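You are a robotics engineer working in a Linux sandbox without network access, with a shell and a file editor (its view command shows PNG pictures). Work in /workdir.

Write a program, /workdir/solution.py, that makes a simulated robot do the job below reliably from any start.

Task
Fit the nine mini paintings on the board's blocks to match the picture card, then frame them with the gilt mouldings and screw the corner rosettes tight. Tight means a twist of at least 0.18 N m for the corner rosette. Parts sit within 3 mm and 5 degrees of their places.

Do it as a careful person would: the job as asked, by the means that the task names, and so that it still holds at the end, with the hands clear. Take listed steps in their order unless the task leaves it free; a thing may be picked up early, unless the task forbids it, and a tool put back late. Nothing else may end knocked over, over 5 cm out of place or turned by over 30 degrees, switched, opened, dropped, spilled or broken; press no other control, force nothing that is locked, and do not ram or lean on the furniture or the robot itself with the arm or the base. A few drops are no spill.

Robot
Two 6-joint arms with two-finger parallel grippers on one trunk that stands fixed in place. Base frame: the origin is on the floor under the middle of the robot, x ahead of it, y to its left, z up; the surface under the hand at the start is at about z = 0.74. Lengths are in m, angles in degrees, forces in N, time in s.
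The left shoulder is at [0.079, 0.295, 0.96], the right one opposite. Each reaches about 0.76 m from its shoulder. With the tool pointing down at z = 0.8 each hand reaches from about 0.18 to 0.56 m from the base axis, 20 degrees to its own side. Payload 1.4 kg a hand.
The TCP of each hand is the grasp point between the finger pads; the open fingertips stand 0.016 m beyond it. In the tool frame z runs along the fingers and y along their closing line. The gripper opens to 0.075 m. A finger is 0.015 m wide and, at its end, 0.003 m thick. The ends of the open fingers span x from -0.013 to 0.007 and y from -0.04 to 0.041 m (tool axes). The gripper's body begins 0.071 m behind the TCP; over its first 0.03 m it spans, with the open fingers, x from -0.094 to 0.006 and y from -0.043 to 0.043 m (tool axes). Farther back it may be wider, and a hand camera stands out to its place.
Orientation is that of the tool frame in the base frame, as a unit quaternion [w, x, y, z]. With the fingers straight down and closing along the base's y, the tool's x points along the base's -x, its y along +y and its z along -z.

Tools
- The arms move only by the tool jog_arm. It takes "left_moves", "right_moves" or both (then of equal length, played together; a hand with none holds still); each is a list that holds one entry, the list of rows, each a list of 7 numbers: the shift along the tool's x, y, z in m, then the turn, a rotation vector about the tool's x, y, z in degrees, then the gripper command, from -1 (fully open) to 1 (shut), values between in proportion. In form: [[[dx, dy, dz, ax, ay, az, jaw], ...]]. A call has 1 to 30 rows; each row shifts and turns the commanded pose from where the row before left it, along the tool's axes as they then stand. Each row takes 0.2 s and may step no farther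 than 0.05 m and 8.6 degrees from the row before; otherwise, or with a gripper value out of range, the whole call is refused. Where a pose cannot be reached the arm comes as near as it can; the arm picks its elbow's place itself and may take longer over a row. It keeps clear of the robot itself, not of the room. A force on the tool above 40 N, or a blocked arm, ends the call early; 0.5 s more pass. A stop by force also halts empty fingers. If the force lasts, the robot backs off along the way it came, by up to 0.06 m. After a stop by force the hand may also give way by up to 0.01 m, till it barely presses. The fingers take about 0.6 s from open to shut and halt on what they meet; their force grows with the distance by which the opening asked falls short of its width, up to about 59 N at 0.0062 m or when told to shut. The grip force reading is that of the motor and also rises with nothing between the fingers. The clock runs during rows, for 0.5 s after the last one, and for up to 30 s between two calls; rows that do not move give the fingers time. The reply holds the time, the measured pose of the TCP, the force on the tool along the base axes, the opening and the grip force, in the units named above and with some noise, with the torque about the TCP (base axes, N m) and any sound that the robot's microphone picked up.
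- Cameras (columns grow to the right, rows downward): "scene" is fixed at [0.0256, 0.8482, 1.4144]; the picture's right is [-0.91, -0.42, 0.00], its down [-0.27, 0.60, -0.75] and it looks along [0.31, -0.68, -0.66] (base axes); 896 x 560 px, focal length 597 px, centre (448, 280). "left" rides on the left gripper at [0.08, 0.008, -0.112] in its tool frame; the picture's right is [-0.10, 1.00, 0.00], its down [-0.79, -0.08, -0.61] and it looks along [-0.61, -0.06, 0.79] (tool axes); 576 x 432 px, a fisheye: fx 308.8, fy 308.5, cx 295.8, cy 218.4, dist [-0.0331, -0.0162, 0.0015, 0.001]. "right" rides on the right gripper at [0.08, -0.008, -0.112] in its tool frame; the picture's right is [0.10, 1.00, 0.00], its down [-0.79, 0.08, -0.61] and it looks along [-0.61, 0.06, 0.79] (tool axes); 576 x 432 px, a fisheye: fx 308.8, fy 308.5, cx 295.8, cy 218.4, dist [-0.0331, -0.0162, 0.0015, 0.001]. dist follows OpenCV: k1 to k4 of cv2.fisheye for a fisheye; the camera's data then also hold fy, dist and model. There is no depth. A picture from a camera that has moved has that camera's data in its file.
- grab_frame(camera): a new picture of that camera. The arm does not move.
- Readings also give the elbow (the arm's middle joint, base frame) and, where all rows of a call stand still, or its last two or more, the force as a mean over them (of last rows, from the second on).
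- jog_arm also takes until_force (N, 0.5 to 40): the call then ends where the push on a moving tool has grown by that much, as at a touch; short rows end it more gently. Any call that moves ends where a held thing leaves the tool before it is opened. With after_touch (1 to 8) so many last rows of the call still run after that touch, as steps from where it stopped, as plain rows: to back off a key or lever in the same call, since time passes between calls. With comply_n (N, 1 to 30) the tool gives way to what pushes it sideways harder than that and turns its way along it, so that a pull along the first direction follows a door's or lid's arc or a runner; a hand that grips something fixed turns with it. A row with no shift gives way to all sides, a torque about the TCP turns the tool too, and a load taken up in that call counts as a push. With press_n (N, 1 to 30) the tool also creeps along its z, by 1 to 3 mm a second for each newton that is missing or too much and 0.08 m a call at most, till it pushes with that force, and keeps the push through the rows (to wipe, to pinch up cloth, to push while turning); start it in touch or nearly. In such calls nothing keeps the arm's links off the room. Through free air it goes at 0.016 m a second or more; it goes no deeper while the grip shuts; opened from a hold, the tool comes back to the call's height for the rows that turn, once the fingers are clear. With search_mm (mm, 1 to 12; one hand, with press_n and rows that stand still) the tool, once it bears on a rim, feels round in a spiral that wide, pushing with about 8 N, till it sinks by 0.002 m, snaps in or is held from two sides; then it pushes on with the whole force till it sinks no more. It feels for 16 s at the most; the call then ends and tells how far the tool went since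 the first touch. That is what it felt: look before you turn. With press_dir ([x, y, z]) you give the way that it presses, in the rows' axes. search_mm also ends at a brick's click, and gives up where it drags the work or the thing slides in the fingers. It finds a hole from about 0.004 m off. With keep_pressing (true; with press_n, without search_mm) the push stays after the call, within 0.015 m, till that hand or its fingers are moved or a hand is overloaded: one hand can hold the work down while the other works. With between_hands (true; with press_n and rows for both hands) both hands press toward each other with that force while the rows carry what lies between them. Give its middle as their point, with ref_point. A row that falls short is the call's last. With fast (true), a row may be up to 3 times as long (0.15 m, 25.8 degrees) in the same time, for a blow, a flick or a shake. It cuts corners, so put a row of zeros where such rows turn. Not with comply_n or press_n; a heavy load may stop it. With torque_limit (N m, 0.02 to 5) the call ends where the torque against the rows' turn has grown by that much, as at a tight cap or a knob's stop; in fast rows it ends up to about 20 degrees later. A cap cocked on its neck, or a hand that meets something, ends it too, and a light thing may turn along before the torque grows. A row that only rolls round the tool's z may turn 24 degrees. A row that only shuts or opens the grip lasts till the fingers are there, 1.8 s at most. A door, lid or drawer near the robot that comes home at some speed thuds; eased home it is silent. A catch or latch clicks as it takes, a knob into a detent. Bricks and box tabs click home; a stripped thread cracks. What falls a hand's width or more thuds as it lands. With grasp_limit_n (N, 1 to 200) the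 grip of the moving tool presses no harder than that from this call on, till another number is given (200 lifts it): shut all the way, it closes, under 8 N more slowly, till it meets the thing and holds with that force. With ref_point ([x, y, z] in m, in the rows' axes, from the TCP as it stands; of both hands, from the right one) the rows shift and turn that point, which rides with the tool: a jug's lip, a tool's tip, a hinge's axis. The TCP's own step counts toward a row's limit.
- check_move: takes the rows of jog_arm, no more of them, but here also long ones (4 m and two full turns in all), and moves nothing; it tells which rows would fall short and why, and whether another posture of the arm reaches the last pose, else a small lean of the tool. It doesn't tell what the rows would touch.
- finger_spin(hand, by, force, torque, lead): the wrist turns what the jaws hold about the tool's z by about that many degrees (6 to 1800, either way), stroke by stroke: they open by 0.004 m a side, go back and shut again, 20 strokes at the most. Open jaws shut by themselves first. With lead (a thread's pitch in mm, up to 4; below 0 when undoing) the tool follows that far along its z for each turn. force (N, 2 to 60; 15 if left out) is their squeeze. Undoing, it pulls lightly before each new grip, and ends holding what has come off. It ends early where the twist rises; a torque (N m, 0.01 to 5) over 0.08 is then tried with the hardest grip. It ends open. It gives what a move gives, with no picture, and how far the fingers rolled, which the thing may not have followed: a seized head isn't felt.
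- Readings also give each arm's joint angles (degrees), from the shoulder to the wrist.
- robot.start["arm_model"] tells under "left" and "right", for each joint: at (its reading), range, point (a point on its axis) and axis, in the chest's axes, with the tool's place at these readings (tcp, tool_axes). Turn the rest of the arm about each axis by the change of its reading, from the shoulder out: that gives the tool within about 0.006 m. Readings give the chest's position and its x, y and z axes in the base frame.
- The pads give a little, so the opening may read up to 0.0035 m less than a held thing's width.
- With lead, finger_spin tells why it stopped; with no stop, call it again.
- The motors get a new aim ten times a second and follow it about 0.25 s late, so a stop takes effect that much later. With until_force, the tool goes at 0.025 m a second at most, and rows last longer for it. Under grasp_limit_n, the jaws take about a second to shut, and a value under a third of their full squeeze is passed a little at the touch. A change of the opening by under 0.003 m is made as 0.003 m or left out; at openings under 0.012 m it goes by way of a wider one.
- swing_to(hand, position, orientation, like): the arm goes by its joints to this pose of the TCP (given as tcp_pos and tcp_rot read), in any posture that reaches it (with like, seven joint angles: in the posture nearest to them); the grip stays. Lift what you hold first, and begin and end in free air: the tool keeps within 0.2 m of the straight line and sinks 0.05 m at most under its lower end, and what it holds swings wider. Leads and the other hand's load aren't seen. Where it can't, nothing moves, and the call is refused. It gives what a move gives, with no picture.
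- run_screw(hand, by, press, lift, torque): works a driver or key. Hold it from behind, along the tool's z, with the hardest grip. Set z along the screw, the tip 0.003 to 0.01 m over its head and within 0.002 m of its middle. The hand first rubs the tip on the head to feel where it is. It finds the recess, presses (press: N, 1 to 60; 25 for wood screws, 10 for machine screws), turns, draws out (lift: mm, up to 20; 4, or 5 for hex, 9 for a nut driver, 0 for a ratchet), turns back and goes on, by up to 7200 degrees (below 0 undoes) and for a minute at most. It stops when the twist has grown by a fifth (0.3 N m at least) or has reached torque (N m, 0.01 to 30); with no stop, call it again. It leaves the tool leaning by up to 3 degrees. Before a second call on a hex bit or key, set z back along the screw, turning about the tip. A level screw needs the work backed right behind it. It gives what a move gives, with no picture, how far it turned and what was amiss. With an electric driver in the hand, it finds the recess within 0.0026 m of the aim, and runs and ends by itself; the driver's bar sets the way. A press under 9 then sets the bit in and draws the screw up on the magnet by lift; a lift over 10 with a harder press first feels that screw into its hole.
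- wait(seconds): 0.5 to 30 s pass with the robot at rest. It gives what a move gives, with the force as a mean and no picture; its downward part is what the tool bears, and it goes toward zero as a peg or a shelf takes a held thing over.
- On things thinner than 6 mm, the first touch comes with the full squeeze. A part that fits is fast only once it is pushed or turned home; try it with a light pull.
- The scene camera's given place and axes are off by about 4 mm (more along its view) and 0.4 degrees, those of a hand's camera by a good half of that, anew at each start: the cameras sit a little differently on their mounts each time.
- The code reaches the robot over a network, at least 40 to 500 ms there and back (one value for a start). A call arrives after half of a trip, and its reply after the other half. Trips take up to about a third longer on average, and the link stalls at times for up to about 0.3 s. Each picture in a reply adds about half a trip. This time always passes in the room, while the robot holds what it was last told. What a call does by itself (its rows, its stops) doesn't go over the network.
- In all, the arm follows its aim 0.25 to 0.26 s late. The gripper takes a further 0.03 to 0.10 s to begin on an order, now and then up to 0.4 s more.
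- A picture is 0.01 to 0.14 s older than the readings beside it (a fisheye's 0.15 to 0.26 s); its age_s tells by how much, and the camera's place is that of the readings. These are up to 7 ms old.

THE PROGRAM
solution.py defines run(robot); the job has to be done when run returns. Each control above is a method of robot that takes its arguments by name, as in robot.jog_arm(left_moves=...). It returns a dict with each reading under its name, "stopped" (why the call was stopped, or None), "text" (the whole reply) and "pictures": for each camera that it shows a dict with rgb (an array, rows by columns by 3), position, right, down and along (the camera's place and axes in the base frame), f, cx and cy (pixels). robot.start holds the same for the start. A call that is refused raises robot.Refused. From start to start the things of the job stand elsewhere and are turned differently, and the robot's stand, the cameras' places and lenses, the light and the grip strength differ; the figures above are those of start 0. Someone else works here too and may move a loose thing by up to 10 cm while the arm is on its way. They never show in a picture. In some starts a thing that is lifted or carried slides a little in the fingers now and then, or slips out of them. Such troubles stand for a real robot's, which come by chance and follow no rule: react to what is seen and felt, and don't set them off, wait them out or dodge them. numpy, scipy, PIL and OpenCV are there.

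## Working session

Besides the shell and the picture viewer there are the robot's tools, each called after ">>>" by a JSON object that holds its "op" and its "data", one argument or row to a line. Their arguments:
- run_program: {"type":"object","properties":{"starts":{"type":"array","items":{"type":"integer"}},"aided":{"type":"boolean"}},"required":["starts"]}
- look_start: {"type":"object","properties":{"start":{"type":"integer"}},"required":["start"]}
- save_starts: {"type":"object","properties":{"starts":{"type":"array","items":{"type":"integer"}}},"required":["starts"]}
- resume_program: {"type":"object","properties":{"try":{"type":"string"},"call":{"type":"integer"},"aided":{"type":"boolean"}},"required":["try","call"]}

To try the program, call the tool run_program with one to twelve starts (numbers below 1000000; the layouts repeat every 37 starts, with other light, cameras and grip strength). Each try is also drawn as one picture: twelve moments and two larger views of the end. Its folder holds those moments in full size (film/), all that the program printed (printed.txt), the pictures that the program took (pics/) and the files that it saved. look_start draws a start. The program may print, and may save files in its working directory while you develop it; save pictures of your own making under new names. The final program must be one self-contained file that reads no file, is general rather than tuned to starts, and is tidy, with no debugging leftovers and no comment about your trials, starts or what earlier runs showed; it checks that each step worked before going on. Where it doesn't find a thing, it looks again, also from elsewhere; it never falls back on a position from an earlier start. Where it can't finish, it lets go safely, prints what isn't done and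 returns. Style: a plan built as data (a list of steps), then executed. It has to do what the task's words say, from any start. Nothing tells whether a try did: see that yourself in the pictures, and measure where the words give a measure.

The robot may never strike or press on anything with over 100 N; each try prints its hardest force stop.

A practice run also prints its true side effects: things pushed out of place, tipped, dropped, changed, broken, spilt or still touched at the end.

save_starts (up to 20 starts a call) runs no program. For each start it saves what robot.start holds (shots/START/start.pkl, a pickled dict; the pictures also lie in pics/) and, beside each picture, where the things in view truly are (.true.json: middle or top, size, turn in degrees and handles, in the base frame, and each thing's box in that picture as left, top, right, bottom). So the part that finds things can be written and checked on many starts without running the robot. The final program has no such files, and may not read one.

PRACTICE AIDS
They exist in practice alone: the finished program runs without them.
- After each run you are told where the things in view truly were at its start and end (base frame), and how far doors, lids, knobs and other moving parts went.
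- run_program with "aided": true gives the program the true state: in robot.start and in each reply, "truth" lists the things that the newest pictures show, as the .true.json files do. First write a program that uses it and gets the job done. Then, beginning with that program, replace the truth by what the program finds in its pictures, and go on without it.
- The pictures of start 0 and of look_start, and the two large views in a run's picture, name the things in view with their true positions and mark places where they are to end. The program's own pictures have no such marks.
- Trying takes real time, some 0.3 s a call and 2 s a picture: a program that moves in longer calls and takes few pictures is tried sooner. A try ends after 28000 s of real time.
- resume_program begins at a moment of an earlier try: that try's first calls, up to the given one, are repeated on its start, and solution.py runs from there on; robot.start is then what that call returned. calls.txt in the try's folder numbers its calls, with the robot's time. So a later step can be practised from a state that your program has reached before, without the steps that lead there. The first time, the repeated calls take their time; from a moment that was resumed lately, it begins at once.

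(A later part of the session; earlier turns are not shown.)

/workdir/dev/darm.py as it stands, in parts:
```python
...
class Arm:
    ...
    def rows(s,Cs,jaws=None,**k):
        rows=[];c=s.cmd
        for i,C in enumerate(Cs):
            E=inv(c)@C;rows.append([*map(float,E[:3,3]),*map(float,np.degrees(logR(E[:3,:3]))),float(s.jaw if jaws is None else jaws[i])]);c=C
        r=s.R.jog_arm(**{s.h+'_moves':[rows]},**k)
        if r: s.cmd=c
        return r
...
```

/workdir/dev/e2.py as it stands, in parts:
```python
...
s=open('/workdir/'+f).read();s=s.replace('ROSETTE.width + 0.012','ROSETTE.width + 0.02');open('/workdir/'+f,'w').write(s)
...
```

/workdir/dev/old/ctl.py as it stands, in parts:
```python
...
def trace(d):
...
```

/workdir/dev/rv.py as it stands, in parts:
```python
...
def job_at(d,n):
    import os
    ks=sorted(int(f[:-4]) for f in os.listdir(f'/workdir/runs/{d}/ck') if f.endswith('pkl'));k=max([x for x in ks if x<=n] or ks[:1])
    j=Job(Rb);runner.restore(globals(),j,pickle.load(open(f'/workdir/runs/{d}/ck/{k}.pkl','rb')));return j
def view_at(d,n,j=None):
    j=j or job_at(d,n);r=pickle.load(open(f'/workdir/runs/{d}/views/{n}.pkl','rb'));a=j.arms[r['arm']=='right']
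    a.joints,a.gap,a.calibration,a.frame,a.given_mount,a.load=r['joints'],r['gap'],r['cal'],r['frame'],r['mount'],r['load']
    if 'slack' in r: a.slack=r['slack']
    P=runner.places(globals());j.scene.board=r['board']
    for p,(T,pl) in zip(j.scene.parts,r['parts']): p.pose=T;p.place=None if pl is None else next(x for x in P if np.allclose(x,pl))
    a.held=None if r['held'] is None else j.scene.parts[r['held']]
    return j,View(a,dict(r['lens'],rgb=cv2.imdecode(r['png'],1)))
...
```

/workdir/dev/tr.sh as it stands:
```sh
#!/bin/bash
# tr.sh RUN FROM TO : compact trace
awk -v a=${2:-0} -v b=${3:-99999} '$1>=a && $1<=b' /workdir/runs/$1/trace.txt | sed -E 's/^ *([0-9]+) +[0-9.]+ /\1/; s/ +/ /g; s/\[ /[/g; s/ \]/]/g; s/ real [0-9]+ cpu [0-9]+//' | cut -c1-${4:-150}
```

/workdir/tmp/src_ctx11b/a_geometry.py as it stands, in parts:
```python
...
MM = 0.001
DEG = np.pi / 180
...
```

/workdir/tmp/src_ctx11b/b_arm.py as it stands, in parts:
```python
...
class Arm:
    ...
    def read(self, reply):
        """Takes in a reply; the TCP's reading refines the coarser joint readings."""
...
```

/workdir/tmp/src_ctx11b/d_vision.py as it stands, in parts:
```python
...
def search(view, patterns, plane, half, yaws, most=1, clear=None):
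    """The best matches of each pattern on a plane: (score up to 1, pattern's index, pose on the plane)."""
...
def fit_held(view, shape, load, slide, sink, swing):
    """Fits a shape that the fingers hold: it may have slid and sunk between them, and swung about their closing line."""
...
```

View /workdir/tmp/a.png

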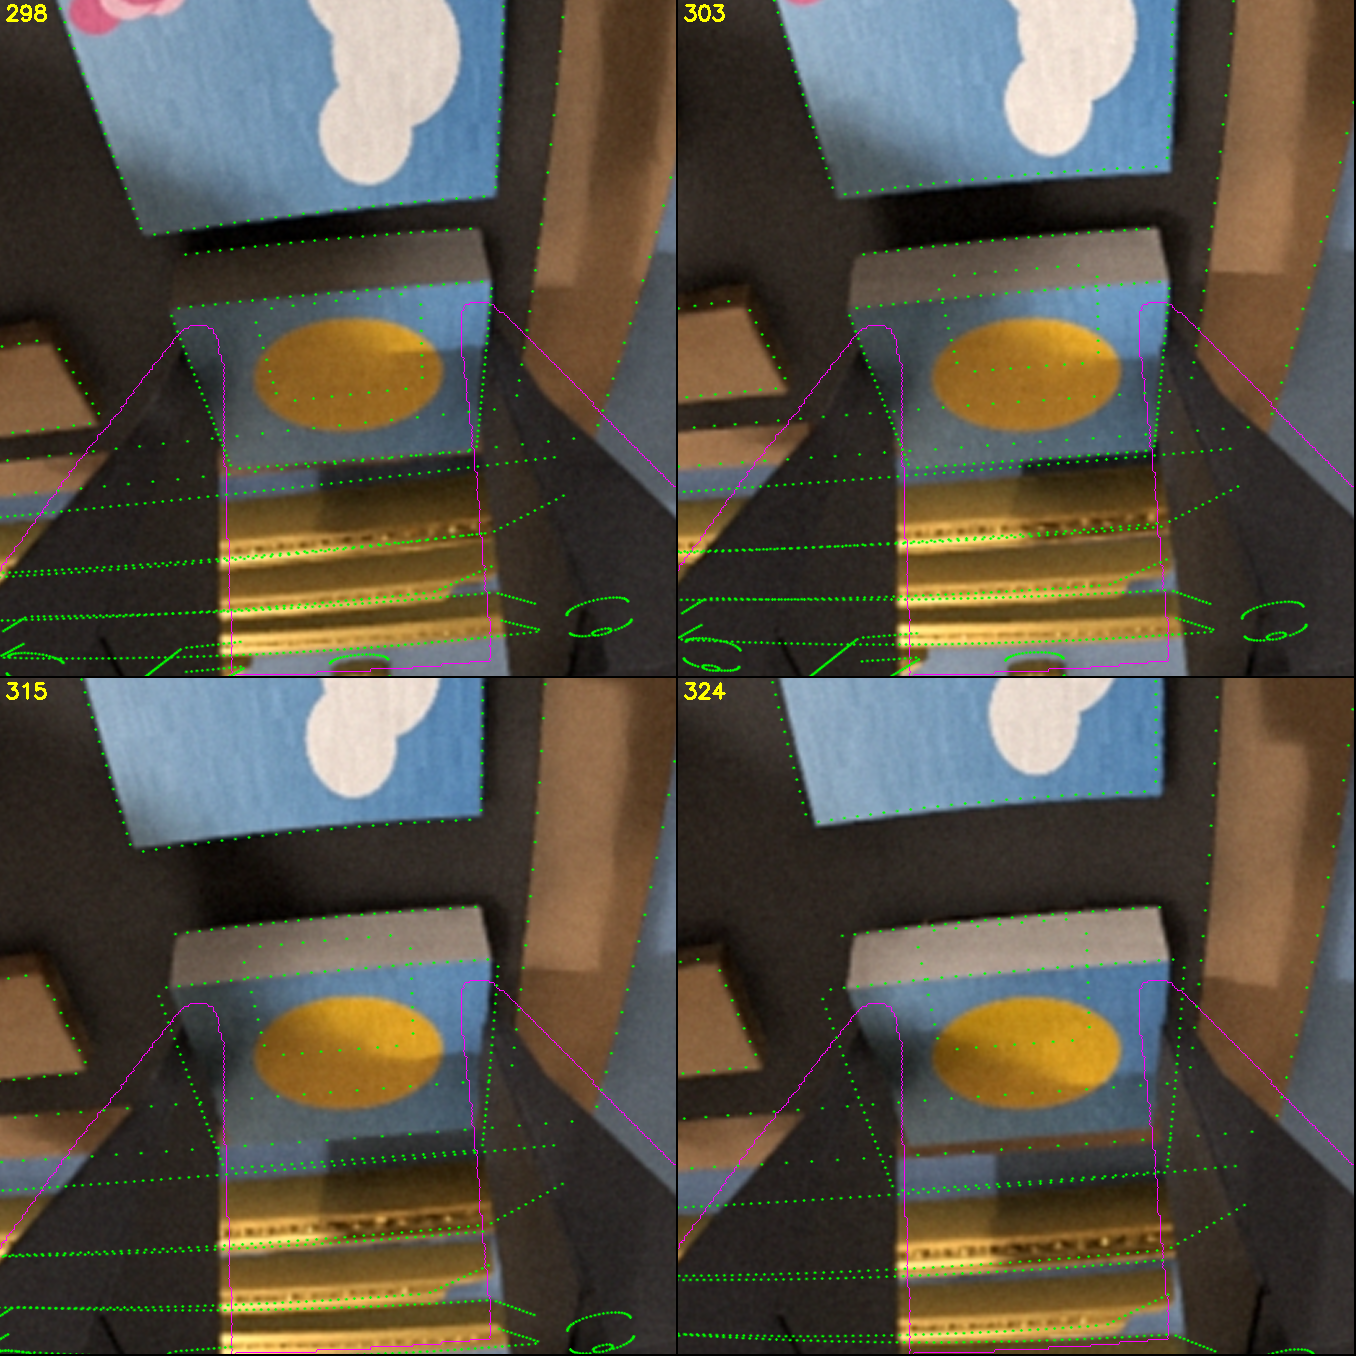

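```bash
cd /workdir; cat > tmp/st_load.py <<'E'
import re,glob,numpy as np
tot={};
for f in sorted(glob.glob('/workdir/runs/04[1-8]_*/trace.txt')):
    L=open(f).read().splitlines();kind=None;seq=[]
    def flush():
        if len(seq)>1:
            a=np.array([s for s in seq]);tot[kind]=tot.get(kind,0)+1
            dz=np.diff(a[:,2]);
            if kind=='painting' and (dz.max()>1.8 or a[:,2].max()>1.5): print(f.split('/')[-2],kind,' '.join(f"{int(n)}:{x:.1f},{z:.1f},{s:.2f}" for n,x,z,s in seq[:12]))
    for l in L:
        m=re.search(r'take \w+ (\w+)',l)
        if m: flush();kind=m.group(1);seq=[];continue
        m=re.search(r'^\s*(\d+).*?(?:L|see_load) \[\s*(\S+)\s+(\S+?)\s*\] p\S+ s(\S+)',l)
        if m: seq.append([float(x) for x in m.groups()])
    flush()
print(tot)
E
python tmp/st_load.py | cut -c1-250; cat dev/runner.py | head -150
```

```text
048_start43 painting 266:0.2,-1.4,1.00 269:0.9,-0.6,0.99 275:-0.1,-0.7,0.89 280:-0.2,-0.6,0.99 286:-0.2,-0.5,0.84 288:-0.1,-0.7,0.96 290:-0.1,-0.7,0.93 292:0.0,-0.8,0.89 294:0.0,-0.9,0.84 296:0.2,-1.3,1.00 298:0.2,-1.4,1.00 303:-1.9,5.0,0.90
048_start55 painting 311:-0.4,-2.7,0.99 313:-0.8,-2.3,1.00 316:-0.7,-1.9,0.98 318:-0.9,-2.0,1.00 320:-0.8,-2.0,1.00 322:-0.9,-2.0,1.00 324:-0.9,-2.0,1.00 326:-0.8,-1.9,1.00 328:-0.9,-1.9,1.00 333:-0.9,-1.9,1.00 336:-0.9,-1.6,0.98 338:-1.2,-0.8,0.94
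{'painting': 282, 'moulding': 27, 'rosette': 132}
"""dev wrapper: traces skills, logs calls, writes checkpoints. Used as: solution.py = source + 'from runner import wrap; run=wrap(globals())'"""
import pickle,time,os,json,traceback,functools,sys
import numpy as np
np.set_printoptions(precision=1,suppress=True,linewidth=220)
class Stop(Exception): pass
class Rec:
    def __init__(s,robot,n=0):
        s.robot=robot;s.start=robot.start;s.Refused=robot.Refused;s.n=n;s.clock=0;s.f=open('calls.pkl','wb');s.pics=0;s.truth=robot.start.get('truth');s.last=robot.start
    def __getattr__(s,name):
        if name.startswith('__'): raise AttributeError(name)
        def f(**k):
            s.n+=1;r=getattr(s.robot,name)(**k);rr={a:b for a,b in r.items() if a!='pictures'};s.clock=r.get('clock',s.clock)
            if name=='grab_frame': s.pics+=1
            else: s.last=r
            if 'truth' in r: s.truth=r['truth']
            pickle.dump((s.n,name,k,rr),s.f);s.f.flush()
            if r.get('stopped') or any('sound' in a or 'reach' in a for a in r) or name in('finger_spin',): s.log('  !',name,r['text'].replace('\n',' | ')[:700] if name=='finger_spin' else [(a,r[a]) for a in r if a=='stopped' or 'sound' in a or 'reach' in a])
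            return r
        return f
def wrap_run(G,resume=None,patch=None):
    def run(robot):
        np=G['np'];inv=np.linalg.inv;MM=.001;DEG=np.pi/180;out=open('trace.txt','w');t0=time.time();depth=[0]
        R=Rec(robot)
        def log(*a): print('%4d %6.1f'%(R.n,R.clock),' '*depth[0],*a,file=out,flush=True)
        R.log=log;G['log']=log
        fmt=G['fmt']=lambda T:np.round(G['step_of'](T)/([MM]*3+[DEG]*3),1)
        def desc(T): return '(%.3f %.3f %.3f h%.0f t%.0f)'%(*T[:3,3],G['yaw_of'](T)/DEG,np.degrees(np.arcsin(T[2,0]))*1)
        def hook(cls,name,after=None,before=None):
            o=getattr(cls,name)
            def f(*a,**k):
                if before: log(name,*before(*a,**k));depth[0]+=1
                try: r=o(*a,**k)
                finally:
                    if before: depth[0]-=1
                if after: log(name,*after(r,*a,**k))
                return r
            setattr(cls,name,f)
        Job,Scene,Arm,View=G['Job'],G['Scene'],G['Arm'],G['View']
        ofit=G['fit_within'];last=[None]
        def fit(*a,**k): last[0]=ofit(*a,**k);return last[0]
        G['fit_within']=fit;q=lambda:'n%d s%.2f'%(last[0].count,last[0].support)
        os.makedirs('views',exist_ok=True);olook=Job.look
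        def look(s,a):
            v=olook(s,a);v.n=R.n
            pickle.dump(dict(arm=a.name,joints=a.joints,gap=a.gap,cal=a.calibration,frame=a.frame,mount=a.given_mount,load=a.load if a.held else None,held=s.scene.parts.index(a.held) if a.held else None,board=s.scene.board,
                parts=[(p.pose,p.place) for p in s.scene.parts],lens={k:x for k,x in v.lens.items() if k!='rgb'},png=G['cv2'].imencode('.png',v.lens['rgb'])[1]),open('views/%d.pkl'%R.n,'wb'))
            return v
        Job.look=look
        hook(Job,'take',before=lambda s,h:(h.arm.name,h.part.kind.name,s.scene.parts.index(h.part),'from',desc(h.source@h.grasp),'to',desc(h.target@h.grasp),'final' if h.final else 'stage','e%.1f'%h.effort))
        hook(Job,'lower',after=lambda r,s,a,h,w:(fmt(inv(h)@a.hand),r));hook(Job,'grasp',after=lambda r,s,a,h,w,l:('gap',a.gap))
        LL=[];osl=Job.see_load
        def see_load(s,v):
            r=osl(s,v);LL[:]=[fmt(v.arm.load)[[0,2]],'p%.1f'%(np.arctan2(v.arm.load[0,2],v.arm.load[2,2])/DEG),q().split()[1]] if r else ['-']
            if sys._getframe(1).f_code.co_name!='see_work': log('see_load',*LL)
            return r
        Job.see_load=see_load
        hook(Job,'see_work',after=lambda r,s,a:(fmt(inv(min(G['PAINTING_PLACES'] if a.held.kind.name=='painting' else G['MOULDING_PLACES'] if a.held.kind.name=='moulding' else G['ROSETTE_PLACES'],key=lambda p:np.linalg.norm((p-r)[:2,3])))@r),'B',fmt(s.scene.board)[[0,1,5]],q(),'F',a.force,'L',*LL))
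        hook(Job,'steer',before=lambda *a,**k:());hook(Job,'is_fast',after=lambda r,s,a:(r,'Fz',a.force[2],'z%.1f'%((inv(s.scene.board)@a.hand@a.load)[2,3]/MM-33.5)));hook(Job,'touch',after=lambda r,s,a,p:('%.1f'%((r-(s.scene.board@p)[2,3])/MM),'kin',fmt(inv(s.hand_for(a,p))@a.hand)[:3],'Fz',a.force[2]))
        hook(Job,'lay_down',before=lambda s,a,T:(desc(T),))
        hook(Job,'find',before=lambda s,p:(p.kind.name,))
        hook(Job,'slide_board',before=lambda s,g,w:(desc(s.scene.board),desc(g)),after=lambda r,s,g,w:(desc(s.scene.board),))
        hook(Arm,'haul',before=lambda a,g,w:(desc(a.hand),'to',desc(g)),after=lambda r,a,g,w:(fmt(inv(g)@a.hand),'gap',a.gap))
        osend=Arm.send
        def send(a,aims,**k):
            r=osend(a,aims,**k)
            if sys._getframe(1).f_code.co_name=='haul': log('step',desc(a.hand),'lean%.1f'%(G['lean_of'](a.hand)/DEG),'F',a.force,'gap',a.gap)
            return r
        Arm.send=send
        hook(Job,'push',before=lambda s,p,c,l:(p.kind.name,desc(p.pose),desc(c),'%.2f'%l),after=lambda r,s,p,c,l:(None if p.pose is None else desc(p.pose),))
        hook(Job,'turn_over',before=lambda s,p:(p.kind.name,desc(p.pose)),after=lambda r,s,p:(None if p.pose is None else desc(p.pose),p.face_down))
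        hook(Job,'tip_over',before=lambda s,p:(desc(p[0]),))
        hook(Job,'get_to_know',after=lambda r,s,a:(a.name,desc(r[1]),a.fingertips is not None,a.calibration/([DEG]*6+[MM]*3+[DEG]*2+[MM]*3+[DEG]*3)))
        hook(Job,'survey',after=lambda r,s:([None if p.pose is None else desc(p.pose) for p in s.scene.parts],))
        hook(Job,'nudge',before=lambda s,p,x,pl,r=.03:('%.2f'%x,pl,r));hook(Job,'stroke',after=lambda r,s,a,h,gently:(r,'z%.1f'%((inv(s.scene.board)@a.hand)[2,3]/MM),'turned %.0f'%((G['yaw_of'](inv(a.hand)@h[0])/DEG+30)%360-30),'T',a.torque[2],'F',a.force,'gap',a.gap))
        hook(Job,'look_at',after=lambda r,s,p:(r.arm.name,desc(r.hand),'eye',fmt(inv(p.pose)@r.camera)[:3].round(),q()))
        hook(Scene,'gaps',after=lambda r,s,v,p:(None if r is None else r/MM,q()))
        hook(Scene,'sits',after=lambda r,s,v,p:(r,fmt(inv(s.board@p.place)@last[0].pose),q(),'B',fmt(s.board)[[0,1,2,5]]))
        osight=Scene.sight
        def sight(s,v,p,g,*a,**k):
            r=osight(s,v,p,g,*a,**k)
            if sys._getframe(1).f_code.co_name not in('<listcomp>','identify','see_load','sits'): log(' sight',p.kind.name,*(('OK',fmt(inv(g)@r.pose),'n%d s%.2f'%(r.count,r.support)) if r else ('FAIL',fmt(inv(g)@last[0].pose),q())))
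            return r
        Scene.sight=sight
        if resume: R.start=pickle.load(open('/workdir/shots/0/start.pkl','rb'))
        job=Job(R)
        if resume:
            ck=pickle.load(open(resume(robot) if callable(resume) else resume,'rb'));R.n=ck['n'];restore(G,job,ck)
        if resume: dump(G,job,R.n)
        oatt=G['attempt'];bad=[];LIMIT=G.setdefault('LIMIT',[22])
        def attempt(j,name,action):
            if j.scene.parts and not any(a.held for a in j.arms): dump(G,j,R.n)
            if len(bad)>LIMIT[0] and name not in('recover','clear the hands'): raise Stop()
            log('=====',name,'real %.0f cpu %.0f'%(time.time()-t0,time.process_time()))
            def act():
                try: action()
                except (G['Setback'],R.Refused) as e: log('SETBACK',repr(e));bad.append(e);depth[0]=0;raise
            return oatt(j,name,act)
        G['attempt']=attempt;G['Job']=lambda r:job;G['JobClass']=Job
        try:
            if patch: patch(G,job,R)
            G['plain_run'](R)
        except Stop: log('STOPPED');print('dev stop')
        except Exception: log(traceback.format_exc());print(traceback.format_exc()[-900:])
        log('END real %.0f cpu %.0f pics %d'%(time.time()-t0,time.process_time(),R.pics))
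    return run
def places(G): return G['PAINTING_PLACES']+G['MOULDING_PLACES']+G['ROSETTE_PLACES']
def dump(G,j,n):
    S=j.scene;P=places(G);os.makedirs('ck',exist_ok=True)
    if not os.path.exists('ck/maps.npz'): np.savez_compressed('ck/maps.npz',off_table=S.off_table,card_relief=S.card_relief)
    pickle.dump(dict(n=n,maps=os.path.abspath('ck/maps.npz'),arms=[{k:v for k,v in a.__dict__.items() if k not in('robot','picture')} for a in j.arms],
        scene={k:v for k,v in S.__dict__.items() if k not in('parts','paintings','off_table','card_relief')},
        parts=[dict({k:v for k,v in p.__dict__.items() if k not in('kind','front','place')},kind=p.kind.name,art=p.front[0].colour,place=next((i for i,x in enumerate(P) if x is p.place),None)) for p in S.parts]),open('ck/%d.pkl'%n,'wb'))
def restore(G,j,ck):
    S=j.scene;P=places(G);S.__dict__.update(ck['scene']);S.__dict__.update(np.load(ck['maps']));S.parts=[]
    for a,d in zip(j.arms,ck['arms']): a.__dict__.update(d)
    for d in ck['parts']:
        d=dict(d);k=d.pop('kind').upper();art=d.pop('art');pl=d.pop('place')
        p=G['Part'](G[k],G['painting_shape'](art) if k=='PAINTING' else G[k+'_SHAPE']);p.__dict__.update(d);p.place=None if pl is None else P[pl];S.parts.append(p)
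    S.paintings=S.parts[:9]
    if S.board_home is None: S.board_home=G['upright'](.50,.03,.74,.3)
    if S.working_pose is None and G.get('WANT_WP',True):
        ps,S.parts=S.parts,[];S.working_pose=j.room().working_pose();S.parts=ps
```

```bash
cd /workdir; bash dev/tr.sh 048_start55 305 410 130 | head -50; cd dev;  python rv.py 048_start55 318,328,338,343 2 2.4 120 2>&1 | tail -3
```

```text
305 lower [-0.9 -0.6 1.3 -0.1 -0. 0.] True
309 grasp gap 0.0491
311 see_load [-0.4 -2.7] p10.2 s0.99
313 see_work [-4.3 -2.8 39.6 -1. 0.1 0.] B [393.9 19.8 -0.8] n629 s0.99 F [0.3 0.8 -0.3] L [-0.8 -2.3] p10.6 s1.00
316 see_work [0.7 0.1 11.8 0.8 0.1 0.1] B [393.7 20. -0.8] n496 s0.91 F [-0.7 1.4 -0.5] L [-0.7 -1.9] p9.9 s0.98
316 steer
318 see_work [2.1 0.6 8.4 -0.2 -0.1 -0.2] B [393.2 20.5 -0.7] n519 s0.96 F [-1.5 0.5 4.9] L [-0.9 -2.] p10.4 s1.00
320 see_work [2.1 0.1 8.4 0.2 -0.3 -0.2] B [394. 20.4 -0.7] n497 s0.92 F [0.1 -0.6 8.1] L [-0.8 -2.] p10.4 s1.00
322 see_work [2.1 0. 8.6 0.3 -0.6 -0.4] B [394.3 20.7 -0.7] n494 s0.91 F [-0.4 -1.6 7.1] L [-0.9 -2.] p10.5 s1.00
324 see_work [2.1 0.9 8.5 -0.3 -1. -0.4] B [394.1 20.8 -0.7] n479 s0.87 F [-0.3 -0.8 6.5] L [-0.9 -2.] p10.5 s1.00
326 see_work [1.9 0.3 8.9 0.6 -1.6 -0.4] B [394.7 21.1 -0.7] n518 s0.94 F [-1.7 -1.2 6.] L [-0.8 -1.9] p10.3 s1.00
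328 see_work [1.9 1. 8.8 0.3 -1.6 -0.4] B [394. 21. -0.7] n495 s0.90 F [-1.1 -1. 5.2] L [-0.9 -1.9] p10.4 s1.00
333 see_work [-0.7 -1. 10.6 -0.3 0.3 -0.1] B [393.8 20.3 -0.7] n477 s0.87 F [0.7 -0.8 -0.5] L [-0.9 -1.9] p10.5 s1.00
336 see_work [0.4 -0.8 12.5 0.6 -0. 0.1] B [394.1 20.5 -0.7] n498 s0.92 F [-1.2 0.5 -0.2] L [-0.9 -1.6] p10.1 s0.98
336 steer
338 see_work [3.7 1. 9.6 0.7 -0.5 -0.4] B [394.1 20.7 -0.7] n487 s0.91 F [-1. 0.7 3.1] L [-1.2 -0.8] p10.1 s0.94
340 see_work [3.8 0.6 10.3 0.7 -1.2 -0.4] B [394.4 20.8 -0.7] n486 s0.91 F [-1. -1.9 6.1] L [-1.4 -0.2] p10.2 s0.85
342 see_work [3.7 0.2 10.9 0.7 -1.7 -0.5] B [394.9 21. -0.7] n497 s0.91 F [-0.6 -1.3 6.6] L [-1.7 0.3] p10.3 s0.85
344 see_work [3.7 0.1 11.1 0.6 -1.9 -0.6] B [394.7 21.1 -0.7] n501 s0.91 F [-0.6 -1.6 6.3] L [-1.8 0.4] p10.4 s0.85
346 see_work [3.6 0.2 11.1 0.7 -2. -0.4] B [394.5 20.9 -0.8] n502 s0.91 F [0.5 -0.3 8.] L [-1.8 0.4] p10.5 s0.85
348 see_work [3.5 0.2 11. 0.7 -2. -0.4] B [394.5 20.8 -0.8] n505 s0.92 F [-0.6 -0.2 6.6] L [-1.8 0.4] p10.5 s0.86
352 see_work [-0.3 -0. 11.7 -0.1 0.2 -0.] B [394.1 20.3 -0.8] n489 s0.92 F [-1.1 0.1 -0.6] L [-1.9 0.7] p10.5 s0.87
352 steer
354 see_work [-0.3 0.5 10. -0.5 0.2 -0.1] B [393.7 20. -0.8] n478 s0.91 F [0.3 0.6 7.3] L [-1.9 0.1] p11.1 s0.89
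356 see_work [-0.2 0.7 9.9 -0.2 0.1 -0.1] B [394. 19.9 -0.8] n481 s0.91 F [1.1 0.6 7.9] L [-1.8 -0.] p10.9 s0.87
358 see_work [-0.1 0.6 10.2 0.1 0.1 -0.1] B [394. 20. -0.8] n479 s0.91 F [0.5 1.1 8.3] L [-1.8 0.2] p10.7 s0.85
360 see_work [-0.1 0.4 10.7 0.5 -0. -0.1] B [393.9 20.1 -0.8] n476 s0.90 F [0.9 0.9 8.7] L [-1.9 0.7] p10.3 s0.86
362 see_work [0.1 0.2 11.1 0.7 0. -0.1] B [393.5 19.9 -0.8] n482 s0.91 F [-0.7 3. 7.8] L [-2. 1.2] p10.2 s0.86
364 see_work [0.3 -0.1 11.6 0.9 0.1 -0.2] B [393.4 20. -0.8] n480 s0.92 F [-0.9 1.8 7.3] L [-2.2 1.8] p10.0 s0.91
364 SETBACK Setback('the painting does not go onto its block')
364 ===== recover
368 see_load [-2.6 0.4] p12.6 s0.93
368 lay_down (0.473 0.197 0.740 h-38 t0)
370 see_load [-1.8 -0.8] p12.2 s0.92
372 lower [1. 0.3 4.8 0.1 -0.1 -0.2] True
379 ===== fit painting 9
379 take left painting 8 from (0.300 0.458 0.743 h-62 t10) to (0.327 -0.045 0.758 h-1 t10) final e0.0
381 sight painting OK [0.5 -1.5 1.8 -0.4 -0.1 -0.1] n125 s1.00
383 sight painting OK [-0.1 -0.1 0.4 -0.4 -0.3 -0.1] n125 s1.00
384 lower [-0.8 0. 0.5 -0.3 0. 0.] True
385 grasp gap 0.0491
387 see_load [0.2 -3.3] p10.1 s1.00
389 see_work [-1. 0.6 40. -0.7 0. 0.1] B [394. 20. -0.7] n705 s0.97 F [-0.4 0.5 0.3] L [0.1 -3.2] p10.5 s1.00
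394 see_work [0.7 -1.2 13. 0.8 -0. 0.2] B [394.4 19.9 -0.7] n656 s0.97 F [0.9 -1.7 0.3] L [-0.2 -2.2] p9.8 s1.00
399 see_work [-0.8 -0.5 12.7 0. 0.3 0.] B [394.1 20.2 -0.7] n656 s0.96 F [-1. 0.8 -0.6] L [-0.6 -1.2] p9.7 s0.92
399 steer
401 see_work [-0.3 -1.1 2.1 -0.4 -0.2 -0.1] B [394.5 20.1 -0.7] n618 s0.95 F [0.7 -0.3 3.2] L [-0.4 -2.1] p10.1 s1.00
406 sits True [-0.3 -0.6 1.7 -0.2 -0.2 0.] n125 s1.00 B [394.3 20. 739.4 -0.6]
406 ===== fit painting 3
406 push painting (0.734 0.337 0.744 h-96 t0) (0.749 0.311 0.744 h104 t0) 0.06
    j=j or job_at(d,n);r=pickle.load(open(f'/workdir/runs/{d}/views/{n}.pkl','rb'));a=j.arms[r['arm']=='right']
                                     ~~~~^^^^^^^^^^^^^^^^^^^^^^^^^^^^^^^^^^^^^^^^^
FileNotFoundError: [Errno 2] No such file or directory: '/workdir/runs/048_start55/views/343.pkl'
```

```bash
cd /workdir; cat > dev/t_load.py <<'E'
import re,glob,sys
from rv import *
def old(view,part,load):
    found = fit_held(view, part.shape, load, 1.5 * MM, 1 * MM, 3 * DEG)
    if found.support < 0.85:
        moved = fit_held(view, part.shape, load, 6 * MM, 3.5 * MM, 12 * DEG)
        moved = fit_held(view, part.shape, inv(view.hand) @ moved.pose, 1.5 * MM, 1 * MM, 3 * DEG)
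        found = moved if moved.support > max(0.85, found.support + 0.1) else found
    return (inv(view.hand)@found.pose if found.support>.65 else load),found.support
def new(view,part,load,pen=.05):
    def worth(f): return f.support-pen*max(0,(inv(view.hand)@f.pose-load)[2,3])/MM
    found = fit_held(view, part.shape, load, 1.5 * MM, 1 * MM, 3 * DEG)
    if found.support<.95:
        found=max(found,fit_held(view, part.shape, load, 1.5 * MM, 1e-5, 3 * DEG),key=worth)
    if found.support < 0.85:
        moved = fit_held(view, part.shape, load, 6 * MM, 3.5 * MM, 12 * DEG)
        moved = fit_held(view, part.shape, inv(view.hand) @ moved.pose, 1.5 * MM, 1 * MM, 3 * DEG)
        found = moved if worth(moved) > max(0.85, found.support + 0.1) else found
    return (inv(view.hand)@found.pose if found.support>.65 else load),found.support
for run in sys.argv[1:]:
    L=open(f'/workdir/runs/{run}/trace.txt').read().splitlines();seqs=[];kind=None
    for l in L:
        m=re.search(r'take \w+ (\w+)',l)
        if m: kind=m.group(1);seqs.append([]);continue
        m=re.search(r'^\s*(\d+).*?(see_work|see_load) ',l)
        if m and kind=='painting': seqs[-1].append(int(m.group(1)))
    for s in seqs:
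        if len(s)<2: continue
        j=job_at(run,s[0]);A=B=None;rows=[]
        for n in s:
            j,v=view_at(run,n,j);p=v.arm.held
            if p is None: continue
            if A is None: A=B=v.arm.load
            A,sa=old(v,p,A);B,sb=new(v,p,B);rows.append((n,A[0,3]/MM,A[2,3]/MM,sa,B[0,3]/MM,B[2,3]/MM,sb))
        r=np.array(rows)
        if abs(r[:,2]-r[:,5]).max()>.8:
            print(run,s[0]);print('  old',' '.join('%.1f,%.1f,%.2f'%tuple(x[1:4]) for x in r[:22]));print('  new',' '.join('%.1f,%.1f,%.2f'%tuple(x[4:]) for x in r[:22]))
E
cd dev; time python t_load.py 048_start43 048_start55 048_start35 048_start36 048_start33 048_start64 045_start21 045_start28 2>&1 | cut -c1-330
```

```text
048_start43 266
  old 0.2,-1.4,1.00 0.9,-0.6,0.99 -0.1,-0.7,0.89 -0.2,-0.6,0.99 -0.2,-0.5,0.84 -0.1,-0.7,0.96 -0.1,-0.7,0.93 0.0,-0.8,0.89 0.0,-0.9,0.84 0.2,-1.3,1.00 0.2,-1.4,1.00 -1.9,5.0,0.90 -2.0,6.4,0.80 -4.0,11.6,0.90 -4.1,12.6,0.89 -4.4,14.2,0.81 -4.4,14.2,0.64 -4.4,14.2,0.62 -4.4,14.2,0.62 -4.4,14.2,0.56 -4.8,15.7,0.75 -5.4,16.6,0.84
  new 0.2,-1.4,1.00 0.9,-0.6,0.99 -0.1,-0.7,0.89 -0.2,-0.6,0.99 -0.2,-0.6,0.84 -0.1,-0.7,0.96 -0.1,-0.8,0.93 0.0,-0.8,0.89 0.0,-0.9,0.84 0.2,-1.3,1.00 0.2,-1.4,1.00 0.3,-1.4,0.95 0.3,-1.4,0.87 0.3,-1.4,0.92 0.1,-1.4,0.89 0.0,-1.2,1.00 -0.0,-1.0,1.00 -0.1,-0.9,1.00 -0.1,-0.8,1.00 -0.1,-0.9,1.00 -0.1,-1.0,1.00 -0.1,-1.1,1.00
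048_start55 311
  old -0.4,-2.7,0.99 -0.8,-2.3,1.00 -0.7,-1.9,0.98 -0.9,-2.0,1.00 -0.8,-2.0,1.00 -0.9,-2.0,1.00 -0.9,-2.0,1.00 -0.8,-1.9,1.00 -0.9,-1.9,1.00 -0.9,-1.9,1.00 -0.9,-1.6,0.98 -1.2,-0.8,0.94 -1.4,-0.2,0.85 -1.7,0.3,0.85 -1.8,0.4,0.85 -1.8,0.4,0.85 -1.8,0.4,0.86 -1.9,0.7,0.87 -1.9,0.1,0.89 -1.8,-0.0,0.87 -1.8,0.2,0.85 -1.9,0.7,0.86
  new -0.4,-2.7,0.99 -0.8,-2.3,1.00 -0.7,-1.9,0.98 -0.9,-2.0,1.00 -0.8,-2.0,1.00 -0.9,-2.0,1.00 -0.9,-2.0,1.00 -0.8,-1.9,1.00 -0.9,-1.9,1.00 -0.9,-1.9,1.00 -0.9,-1.6,0.98 -0.7,-1.6,0.95 -0.7,-1.6,0.93 -0.4,-1.6,0.92 -0.5,-1.6,0.93 -0.5,-1.6,0.94 -0.5,-1.6,0.94 -0.4,-1.6,0.95 -0.9,-1.7,0.99 -0.9,-1.5,0.98 -1.0,-1.3,0.97 -0.9,-1.3
048_start55 387
  old 0.2,-3.3,1.00 0.1,-3.2,1.00 -0.2,-2.2,1.00 -0.6,-1.2,0.92 -0.4,-2.1,1.00
  new 0.2,-3.3,1.00 0.1,-3.2,1.00 -0.2,-2.2,1.00 0.1,-2.2,0.98 -0.1,-2.6,1.00
048_start35 264
  old -0.5,-3.2,0.90 -0.5,-3.0,0.99
  new 0.2,-4.2,0.91 -0.4,-3.3,0.99
048_start35 285
  old -0.3,-2.9,0.93 -0.5,-2.5,0.98 -0.6,-2.3,0.99 -0.5,-2.4,1.00
  new 0.3,-3.8,0.93 -0.3,-2.7,0.98 -0.5,-2.4,0.99 -0.5,-2.4,1.00
048_start64 161
  old -7.1,-8.0,0.91 -9.6,-12.4,0.95
  new -5.1,-1.2,0.81 -5.4,-1.2,0.96
real	0m33.564s
user	0m33.258s
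sys	0m0.380s
```

```bash
cd /workdir; bash dev/tr.sh 048_start64 145 180 130 | head -30; cd dev;  python rv.py 048_start64 161,163 2 2.4 120 2>&1 | tail -3
```

```text
145 step (0.407 0.020 0.757 h-0 t21) lean20.5 F [5. 1.2 1.1] gap 0.0284
146 haul [2.6 1.5 -1.4 0.4 -0.7 -0.1] gap 0.0284
149 slide_board (0.410 0.022 0.740 h0 t-0)
149 ===== fit painting 1
149 take left painting 0 from (0.658 0.365 0.743 h-34 t40) to (0.577 0.346 0.744 h-0 t40) stage e2.4
151 sight painting OK [-1.9 2.2 3.1 0.4 -0.3 0.3] n113 s0.90
154 sight painting OK [-0.1 0.1 0.9 0.3 -0.3 -0.] n111 s0.89
155 lower [1.6 1.1 0.4 0.1 -0.2 -0.1] True
159 grasp gap 0.049
161 see_load [-7.1 -8.] p50.8 s0.91
161 lay_down (0.575 0.346 0.740 h-0 t0)
163 see_load [-9.6 -12.4] p60.2 s0.95
165 lower [4.8 -0.5 3.6 -0. -0.1 -0.] True
169 take left painting 0 from (0.575 0.345 0.747 h-0 t10) to (0.476 0.087 0.759 h-90 t10) final e0.0
172 sight painting OK [-2.4 -0.3 -3.1 0.3 -0.3 2.3] n117 s0.94
177 sight painting OK [-0.1 0.3 0.8 0.1 -0.4 -0.] n111 s0.89
```

View /workdir/tmp/a.png

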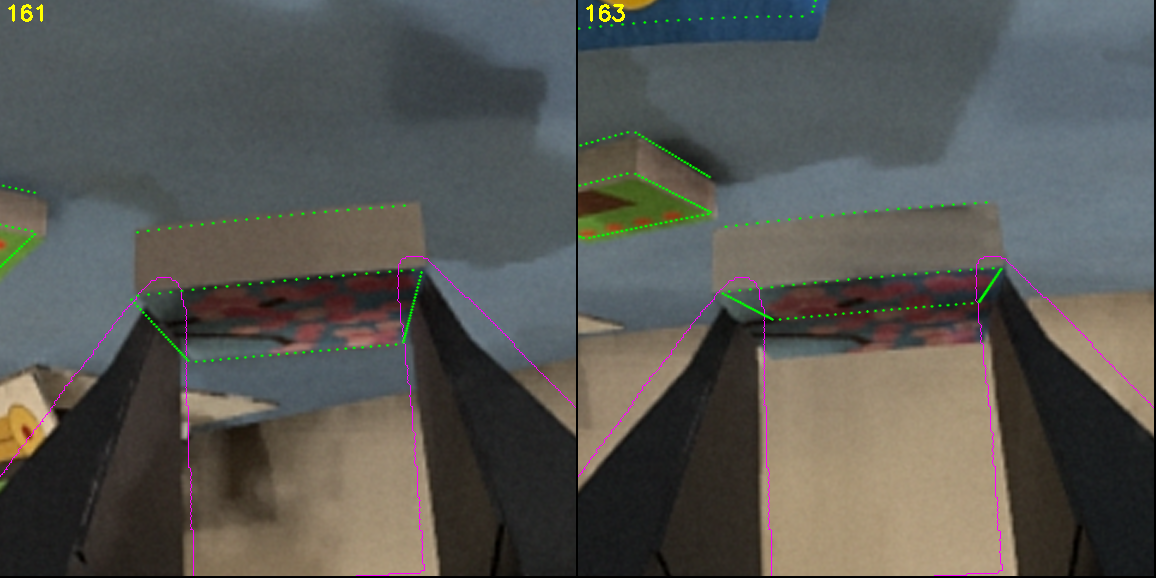

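```bash
cd /workdir; cat dev/ed.py; cat src/b_arm.py
```

```text
def sub(f,a,b):
    f='/workdir/'+f;s=open(f).read();assert s.count(a)==1,(f,s.count(a),a);open(f,'w').write(s.replace(a,b))
def span(f,a,b,new):
    """replace from the start of a up to (not including) b; b None = end"""
    f='/workdir/'+f;s=open(f).read();assert s.count(a)==1,(f,s.count(a),a);i=s.index(a);j=len(s) if b is None else s.index(b,i+1);open(f,'w').write(s[:i]+new+s[j:])
# ----------------------------------------------------------------------------------------- arms
# A hand's frame lies between the ends of the fingers: z runs up the fingers, y along their
# closing line and x away from the hand's camera.

SHOULDER_OUT, UPPER_ARM, FOREARM_OUT, FOREARM, WRIST = 0.02, 0.264, -0.06, 0.245, 0.074
KINK = np.arctan2(-FOREARM_OUT, FOREARM)
WRIST_TO_TCP = shift(0.044, 0, 0.1664)
TCP_TO_HAND = shift(0.0025, 0, 0.016) @ turn(Y, np.pi)
JOINT_LOW = np.array([-100, -85, 20, -84, -84, -114]) * DEG
JOINT_HIGH = np.array([100, 114, 168, 84, 84, 114]) * DEG
BACKLASH = np.array([0.145, 0.058, 0.056, 0.02, 0.07, 0.048]) * DEG
FRICTION_LAG = np.array([0.08, 0.64, 0.32, 0.12, 0.2, 0.17]) * DEG + BACKLASH
STEADY_ELBOW, ELBOW_STEP = 35 * DEG, 7 * DEG  # a straighter elbow sways, and a faster one falls behind
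FULLY_OPEN = 0.075
FLEX = 0.15 * MM  # how far the fingertips give for each newton, unseen by the motors
# How far off a calibration may be: six joints, the base's place and lean, the camera's mount.
CALIBRATION_SPREAD = np.array([3 * DEG] * 6 + [0.03, 0.03, 6 * MM] + [0.5 * DEG] * 2 + [1.5 * MM] * 3 + [0.3 * DEG] * 3)
USUAL_POSTURE = np.array([0, 35, 85, 60, 0, 0]) * DEG  # here the fingertips lie within millimetres of where they are read


def camera_pose(picture):
    return rigid(np.array([picture[axis] for axis in ("right", "down", "along")]).T, picture["position"])


class Arm:
    """One arm: its calibrated kinematics, and moves that make up for the friction of its joints."""

    def __init__(self, robot, name):
        self.robot, self.name = robot, name
        self.side = 1 if name == "left" else -1
        self.base = shift(0.06, 0.3 * self.side, 0.96)
        self.calibration, self.frame = np.zeros(len(CALIBRATION_SPREAD)), np.eye(4)
        self.joints, self.sag = np.zeros(6), np.zeros(6)
        self.read(robot.start)
        self.aim = self.motors
        self.given_mount = inv(self.tcp_at(self.motors) @ TCP_TO_HAND) @ camera_pose(robot.start["pictures"][name])
        self.opening = FULLY_OPEN
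        self.fingertips = self.held = self.load = None

    def tcp_at(self, joints):
        """Where the motors put the TCP at these joint angles."""
        q = np.moveaxis(joints, -1, 0)
        return (self.base @ turn(Z, q[0]) @ shift(SHOULDER_OUT) @ turn(Y, q[1]) @ shift(z=UPPER_ARM)
                @ turn(Y, q[2]) @ shift(FOREARM_OUT, 0, FOREARM) @ turn(Y, q[3]) @ shift(z=WRIST)
                @ turn(X, q[4]) @ turn(Z, q[5]) @ WRIST_TO_TCP)

    def base_error(self):
        return self.frame @ self.base @ motion(np.append(self.calibration[6:11], 0)) @ inv(self.base)

    def hand_at(self, joints):
        """Where the hand truly is at these joint readings."""
        return self.base_error() @ self.tcp_at(joints + self.calibration[:6]) @ TCP_TO_HAND

    def mount(self):
        return shift(*self.calibration[11:14]) @ self.given_mount @ motion(np.r_[0, 0, 0, self.calibration[14:]])

    def solve(self, hand, limit=JOINT_LOW[2] - KINK):
        """Joint readings for hand poses, and how much reach is to spare (below 0: it falls short)."""
        wrist = inv(self.base_error() @ self.base) @ hand @ inv(WRIST_TO_TCP @ TCP_TO_HAND)
        x, y, z = np.moveaxis(place_of(wrist), -1, 0)
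        swing = np.arctan2(y, x)
        axes = turn(Z, -swing) @ wrist
        pitch = np.arctan2(axes[..., 0, 2], axes[..., 2, 2]) % (2 * np.pi)
        sway = -np.arcsin(np.clip(axes[..., 1, 2], -1, 1))
        roll = np.arctan2(axes[..., 1, 0], axes[..., 1, 1])
        out = np.hypot(x, y) - SHOULDER_OUT - WRIST * np.sin(pitch)
        up = z - WRIST * np.cos(pitch)
        lower = np.hypot(FOREARM_OUT, FOREARM)
        longest = UPPER_ARM ** 2 + lower ** 2 + 2 * UPPER_ARM * lower * np.cos(limit)
        spare = np.sqrt(np.maximum(longest - up ** 2, 0)) - out
        out = out + np.minimum(spare, 0)
        bend = np.arccos(np.clip((out ** 2 + up ** 2 - UPPER_ARM ** 2 - lower ** 2) / (2 * UPPER_ARM * lower), -1, 1))
        shoulder = np.arctan2(out, up) - np.arctan2(lower * np.sin(bend), UPPER_ARM + lower * np.cos(bend))
        joints = np.stack([swing, shoulder, bend + KINK, pitch - shoulder - bend - KINK, sway, roll], -1)
        return joints - self.calibration[:6], spare

    def reaches(self, hand, margin=0.0):
        """Whether the hand can take these poses, with some length and angle to spare."""
        joints, spare = self.solve(hand)
        room = np.minimum(joints - JOINT_LOW, JOINT_HIGH - joints)[..., [0, 1, 3, 4, 5]].min(-1)
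        return (spare >= margin) & (room >= margin * 5) & (joints[..., 2] <= JOINT_HIGH[2])

    def meets_body(self, hands, points):
        """Whether these points of the hand come too near the robot's platform or the arm's own column."""
        nominal = self.tcp_at(self.solve(hands)[0]) @ TCP_TO_HAND
        x, y, z = np.moveaxis(np.concatenate([apply(nominal, points), apply(hands, points) + (0.01, 0, 0.01)], -2), -1, 0)
        return ((x < 0.176) & (abs(y) < 0.46) & (z < 0.875) | (np.hypot(x - 0.06, abs(y) - 0.3) < 0.085)).any(-1)

    def read(self, reply):
        """Takes in a reply; the TCP's reading refines the coarser joint readings."""
        self.posture = list(reply[self.name + "_joint angles"])
        angles, sign = np.array(self.posture) * DEG, -self.side
        joints = np.array([sign * angles[0], angles[1], angles[3], angles[4],
                           sign * (angles[5] - QUARTER), sign * angles[6]])
        w, *xyz = reply[self.name + "_tcp_rot"]
        tcp = rigid(Rotation.from_quat([*xyz, w]).as_matrix(), reply[self.name + "_tcp_pos"])
        errors = step_of(inv(tcp) @ self.tcp_at(joints + np.vstack([np.zeros(6), np.eye(6) * 1e-5])))
        errors /= [0.1 * MM] * 3 + [0.06 * DEG] * 3
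        slopes = np.vstack([(errors[1:] - errors[0]).T / 1e-5, np.eye(6) / (0.04 * DEG)])
        self.set_motors(joints - np.linalg.lstsq(slopes, np.append(errors[0], np.zeros(6)), rcond=None)[0])
        self.gap = reply[self.name + "_gripper_width"]
        self.force = np.array(reply[self.name + "_wrist_force"])
        self.torque = np.array(reply[self.name + "_ft_torque"])

    def read_camera(self, picture):
        """Takes in the camera's place that comes with a picture: it is newer than the last reply."""
        hand = self.base_error() @ camera_pose(picture) @ inv(self.given_mount)
        self.set_motors(self.solve(hand, limit=0)[0] + self.calibration[:6])

    def set_motors(self, angles):
        """The joints trail their motors by the play in their gears."""
        self.motors, self.joints = angles, np.clip(self.joints, angles - BACKLASH, angles + BACKLASH)

    @property
    def hand(self):
        return self.hand_at(self.joints)

    def pause(self, seconds):
        self.read(self.robot.wait(seconds=seconds))

    def send(self, aims, **options):
        """Plays joint aims as rows of jog_arm. Returns why it stopped early, or None."""
        jaw = float(np.clip(1 - 2 * self.opening / FULLY_OPEN, -1, 1))
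        for first in range(0, len(aims), 30):
            chunk = np.vstack([self.aim, aims[first:first + 30]])
            tcps = self.tcp_at(chunk)
            steps = step_of(inv(tcps[:-1]) @ tcps[1:]) / ([1] * 3 + [DEG] * 3)
            fast = norm(steps[:, :3], axis=1).max() > 0.049 or norm(steps[:, 3:], axis=1).max() > 8.5
            reply = self.robot.jog_arm(**{self.name + "_moves": [[[*row, jaw] for row in steps.tolist()]]},
                                       **options, **({"fast": True} if fast else {}))
            self.read(reply)
            stopped = reply["stopped"] or next((key for key in reply if "out of reach" in key), None)
            self.aim = chunk[-1]
            if stopped:
                self.pause(0.5)
                self.aim = self.motors
                return stopped
        return None

    def follow(self, path, rest=1, free=True, **options):
        """Follows joint angles; each aim leads its joint by the lag that friction and weight cause.
        In free air, the lag that remains corrects the guess of what the weight does."""
        path = np.vstack([self.joints, path])
        way = np.clip((self.aim - self.joints - self.sag) / FRICTION_LAG, -1, 1)
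        aims = []
        for before, joints in zip(path, path[1:]):
            way = np.clip(way + (joints - before) / (0.05 * DEG), -1, 1)
            aims.append(np.clip(joints + self.sag + way * FRICTION_LAG, JOINT_LOW - 3 * DEG, JOINT_HIGH + 3 * DEG))
            if free:
                self.joints = np.clip(self.joints, joints - 0.5 * DEG, joints + 0.5 * DEG)
        stopped = self.send(np.array(aims + aims[-1:] * rest), **options)
        if stopped:
            raise Setback(stopped)
        if free and self.joints[2] > STEADY_ELBOW:
            lag = self.aim - self.joints
            moved = (self.joints - path[0]) * way > 0.05 * DEG
            sag = np.where(moved, (self.sag + lag - way * FRICTION_LAG) / 2, self.sag)
            self.sag = np.clip(np.clip(sag, lag - 1.3 * FRICTION_LAG, lag + 1.3 * FRICTION_LAG), -2 * DEG, 2 * DEG)

    def route(self, waypoints, stride=0.045, start=None):
        """Joint angles along straight lines through hand poses; the roll keeps within its range, the elbow within its speed."""
        path = [self.joints if start is None else self.solve(start)[0]]
        for goal in waypoints:
            joints = np.array([path[-1], self.solve(goal)[0]])
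            ends = self.hand_at(joints)
            angles = Rotation.from_matrix(ends[:, :3, :3]).as_euler("ZYX")
            angles[:, 0] = joints[:, 0] - joints[:, 5] + wrap(angles[:, 0] - joints[:, 0] + joints[:, 5])
            count = 1 + int(max(norm(np.diff(place_of(ends), axis=0)) / stride, norm(np.diff(angles, axis=0)) / (15 * DEG)))
            yaw, pitch, roll = np.linspace(*angles, count + 1)[1:].T
            poses = upright(*np.linspace(*place_of(ends), count + 1)[1:].T, yaw) @ turn(Y, pitch) @ turn(X, roll)
            path.extend(np.clip(self.solve(poses)[0], JOINT_LOW - DEG, JOINT_HIGH + DEG))
        path = np.array(path)
        rows = np.r_[0, np.cumsum(1 + abs(np.diff(path[:, 2])) // ELBOW_STEP)]
        return np.stack([np.interp(np.arange(1, rows[-1] + 1), rows, angles) for angles in path.T], 1)

    def go(self, *waypoints, stride=0.045, **options):
        self.follow(self.route(waypoints, stride), **options)

    def settle(self, goal, within, tries=3):
        """Corrects small errors until the fingertips are at the goal, within a distance or one for each axis."""
        for _ in range(tries):
            error = step_of(inv(goal) @ self.hand)
            if norm(error[:3] / within) < 1 and norm(error[3:]) < np.max(within) * 20:
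                break
            self.go(goal)

    def haul(self, goal, within):
        """Drags something heavy over the table, hardly pressing down and never lifting. Each further step adds to the aim what
        the joints lack, so that the hand keeps its lean against the drag. It ends early where the grip slips or the load sticks."""
        gap, highest = self.gap, self.hand[2, 3] + 1 * MM
        for count in range(40):
            (x, y, _), yaw = place_of(self.hand) - place_of(goal), yaw_of(self.hand @ inv(goal))
            to_go = max(np.hypot(x, y), abs(yaw) / 6)
            if to_go < within or self.gap < gap - 4 * MM or self.hand[2, 3] > highest + 3 * MM or norm(self.force) > 20:
                break
            x, y, yaw = np.multiply((x, y, yaw), max(1 - 9 * MM / to_go, 0))
            height = min(self.hand[2, 3] + (self.force[Z] - 1) * 0.7 * MM, highest)
            near = upright(goal[0, 3] + x, goal[1, 3] + y, height, yaw) @ shift(*-place_of(goal)) @ goal
            if count == 0:
                self.go(shift(z=-2 * MM) @ near, stride=3 * MM, rest=2, free=False)
            else:
                self.send(self.aim + np.outer((0.33, 0.67, 1, 1, 1), self.solve(near)[0] - self.joints))
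        self.go(self.hand, free=False)

    def grip(self, opening, **options):
        self.opening = opening
        self.send(np.array([self.aim] * 2), **options)

    def reset_aim(self):
        """Sets the aim outright to where the arm is: many small steps, or a stop, shift it by an unknown amount."""
        aim = self.joints
        tcp = self.tcp_at(aim)
        *xyz, w = Rotation.from_matrix(tcp[:3, :3]).as_quat().tolist()
        with suppress(self.robot.Refused):
            self.read(self.robot.swing_to(hand=self.name, position=place_of(tcp).tolist(), orientation=[w, *xyz], like=self.posture))
            self.aim, self.sag = aim, np.zeros(6)
```

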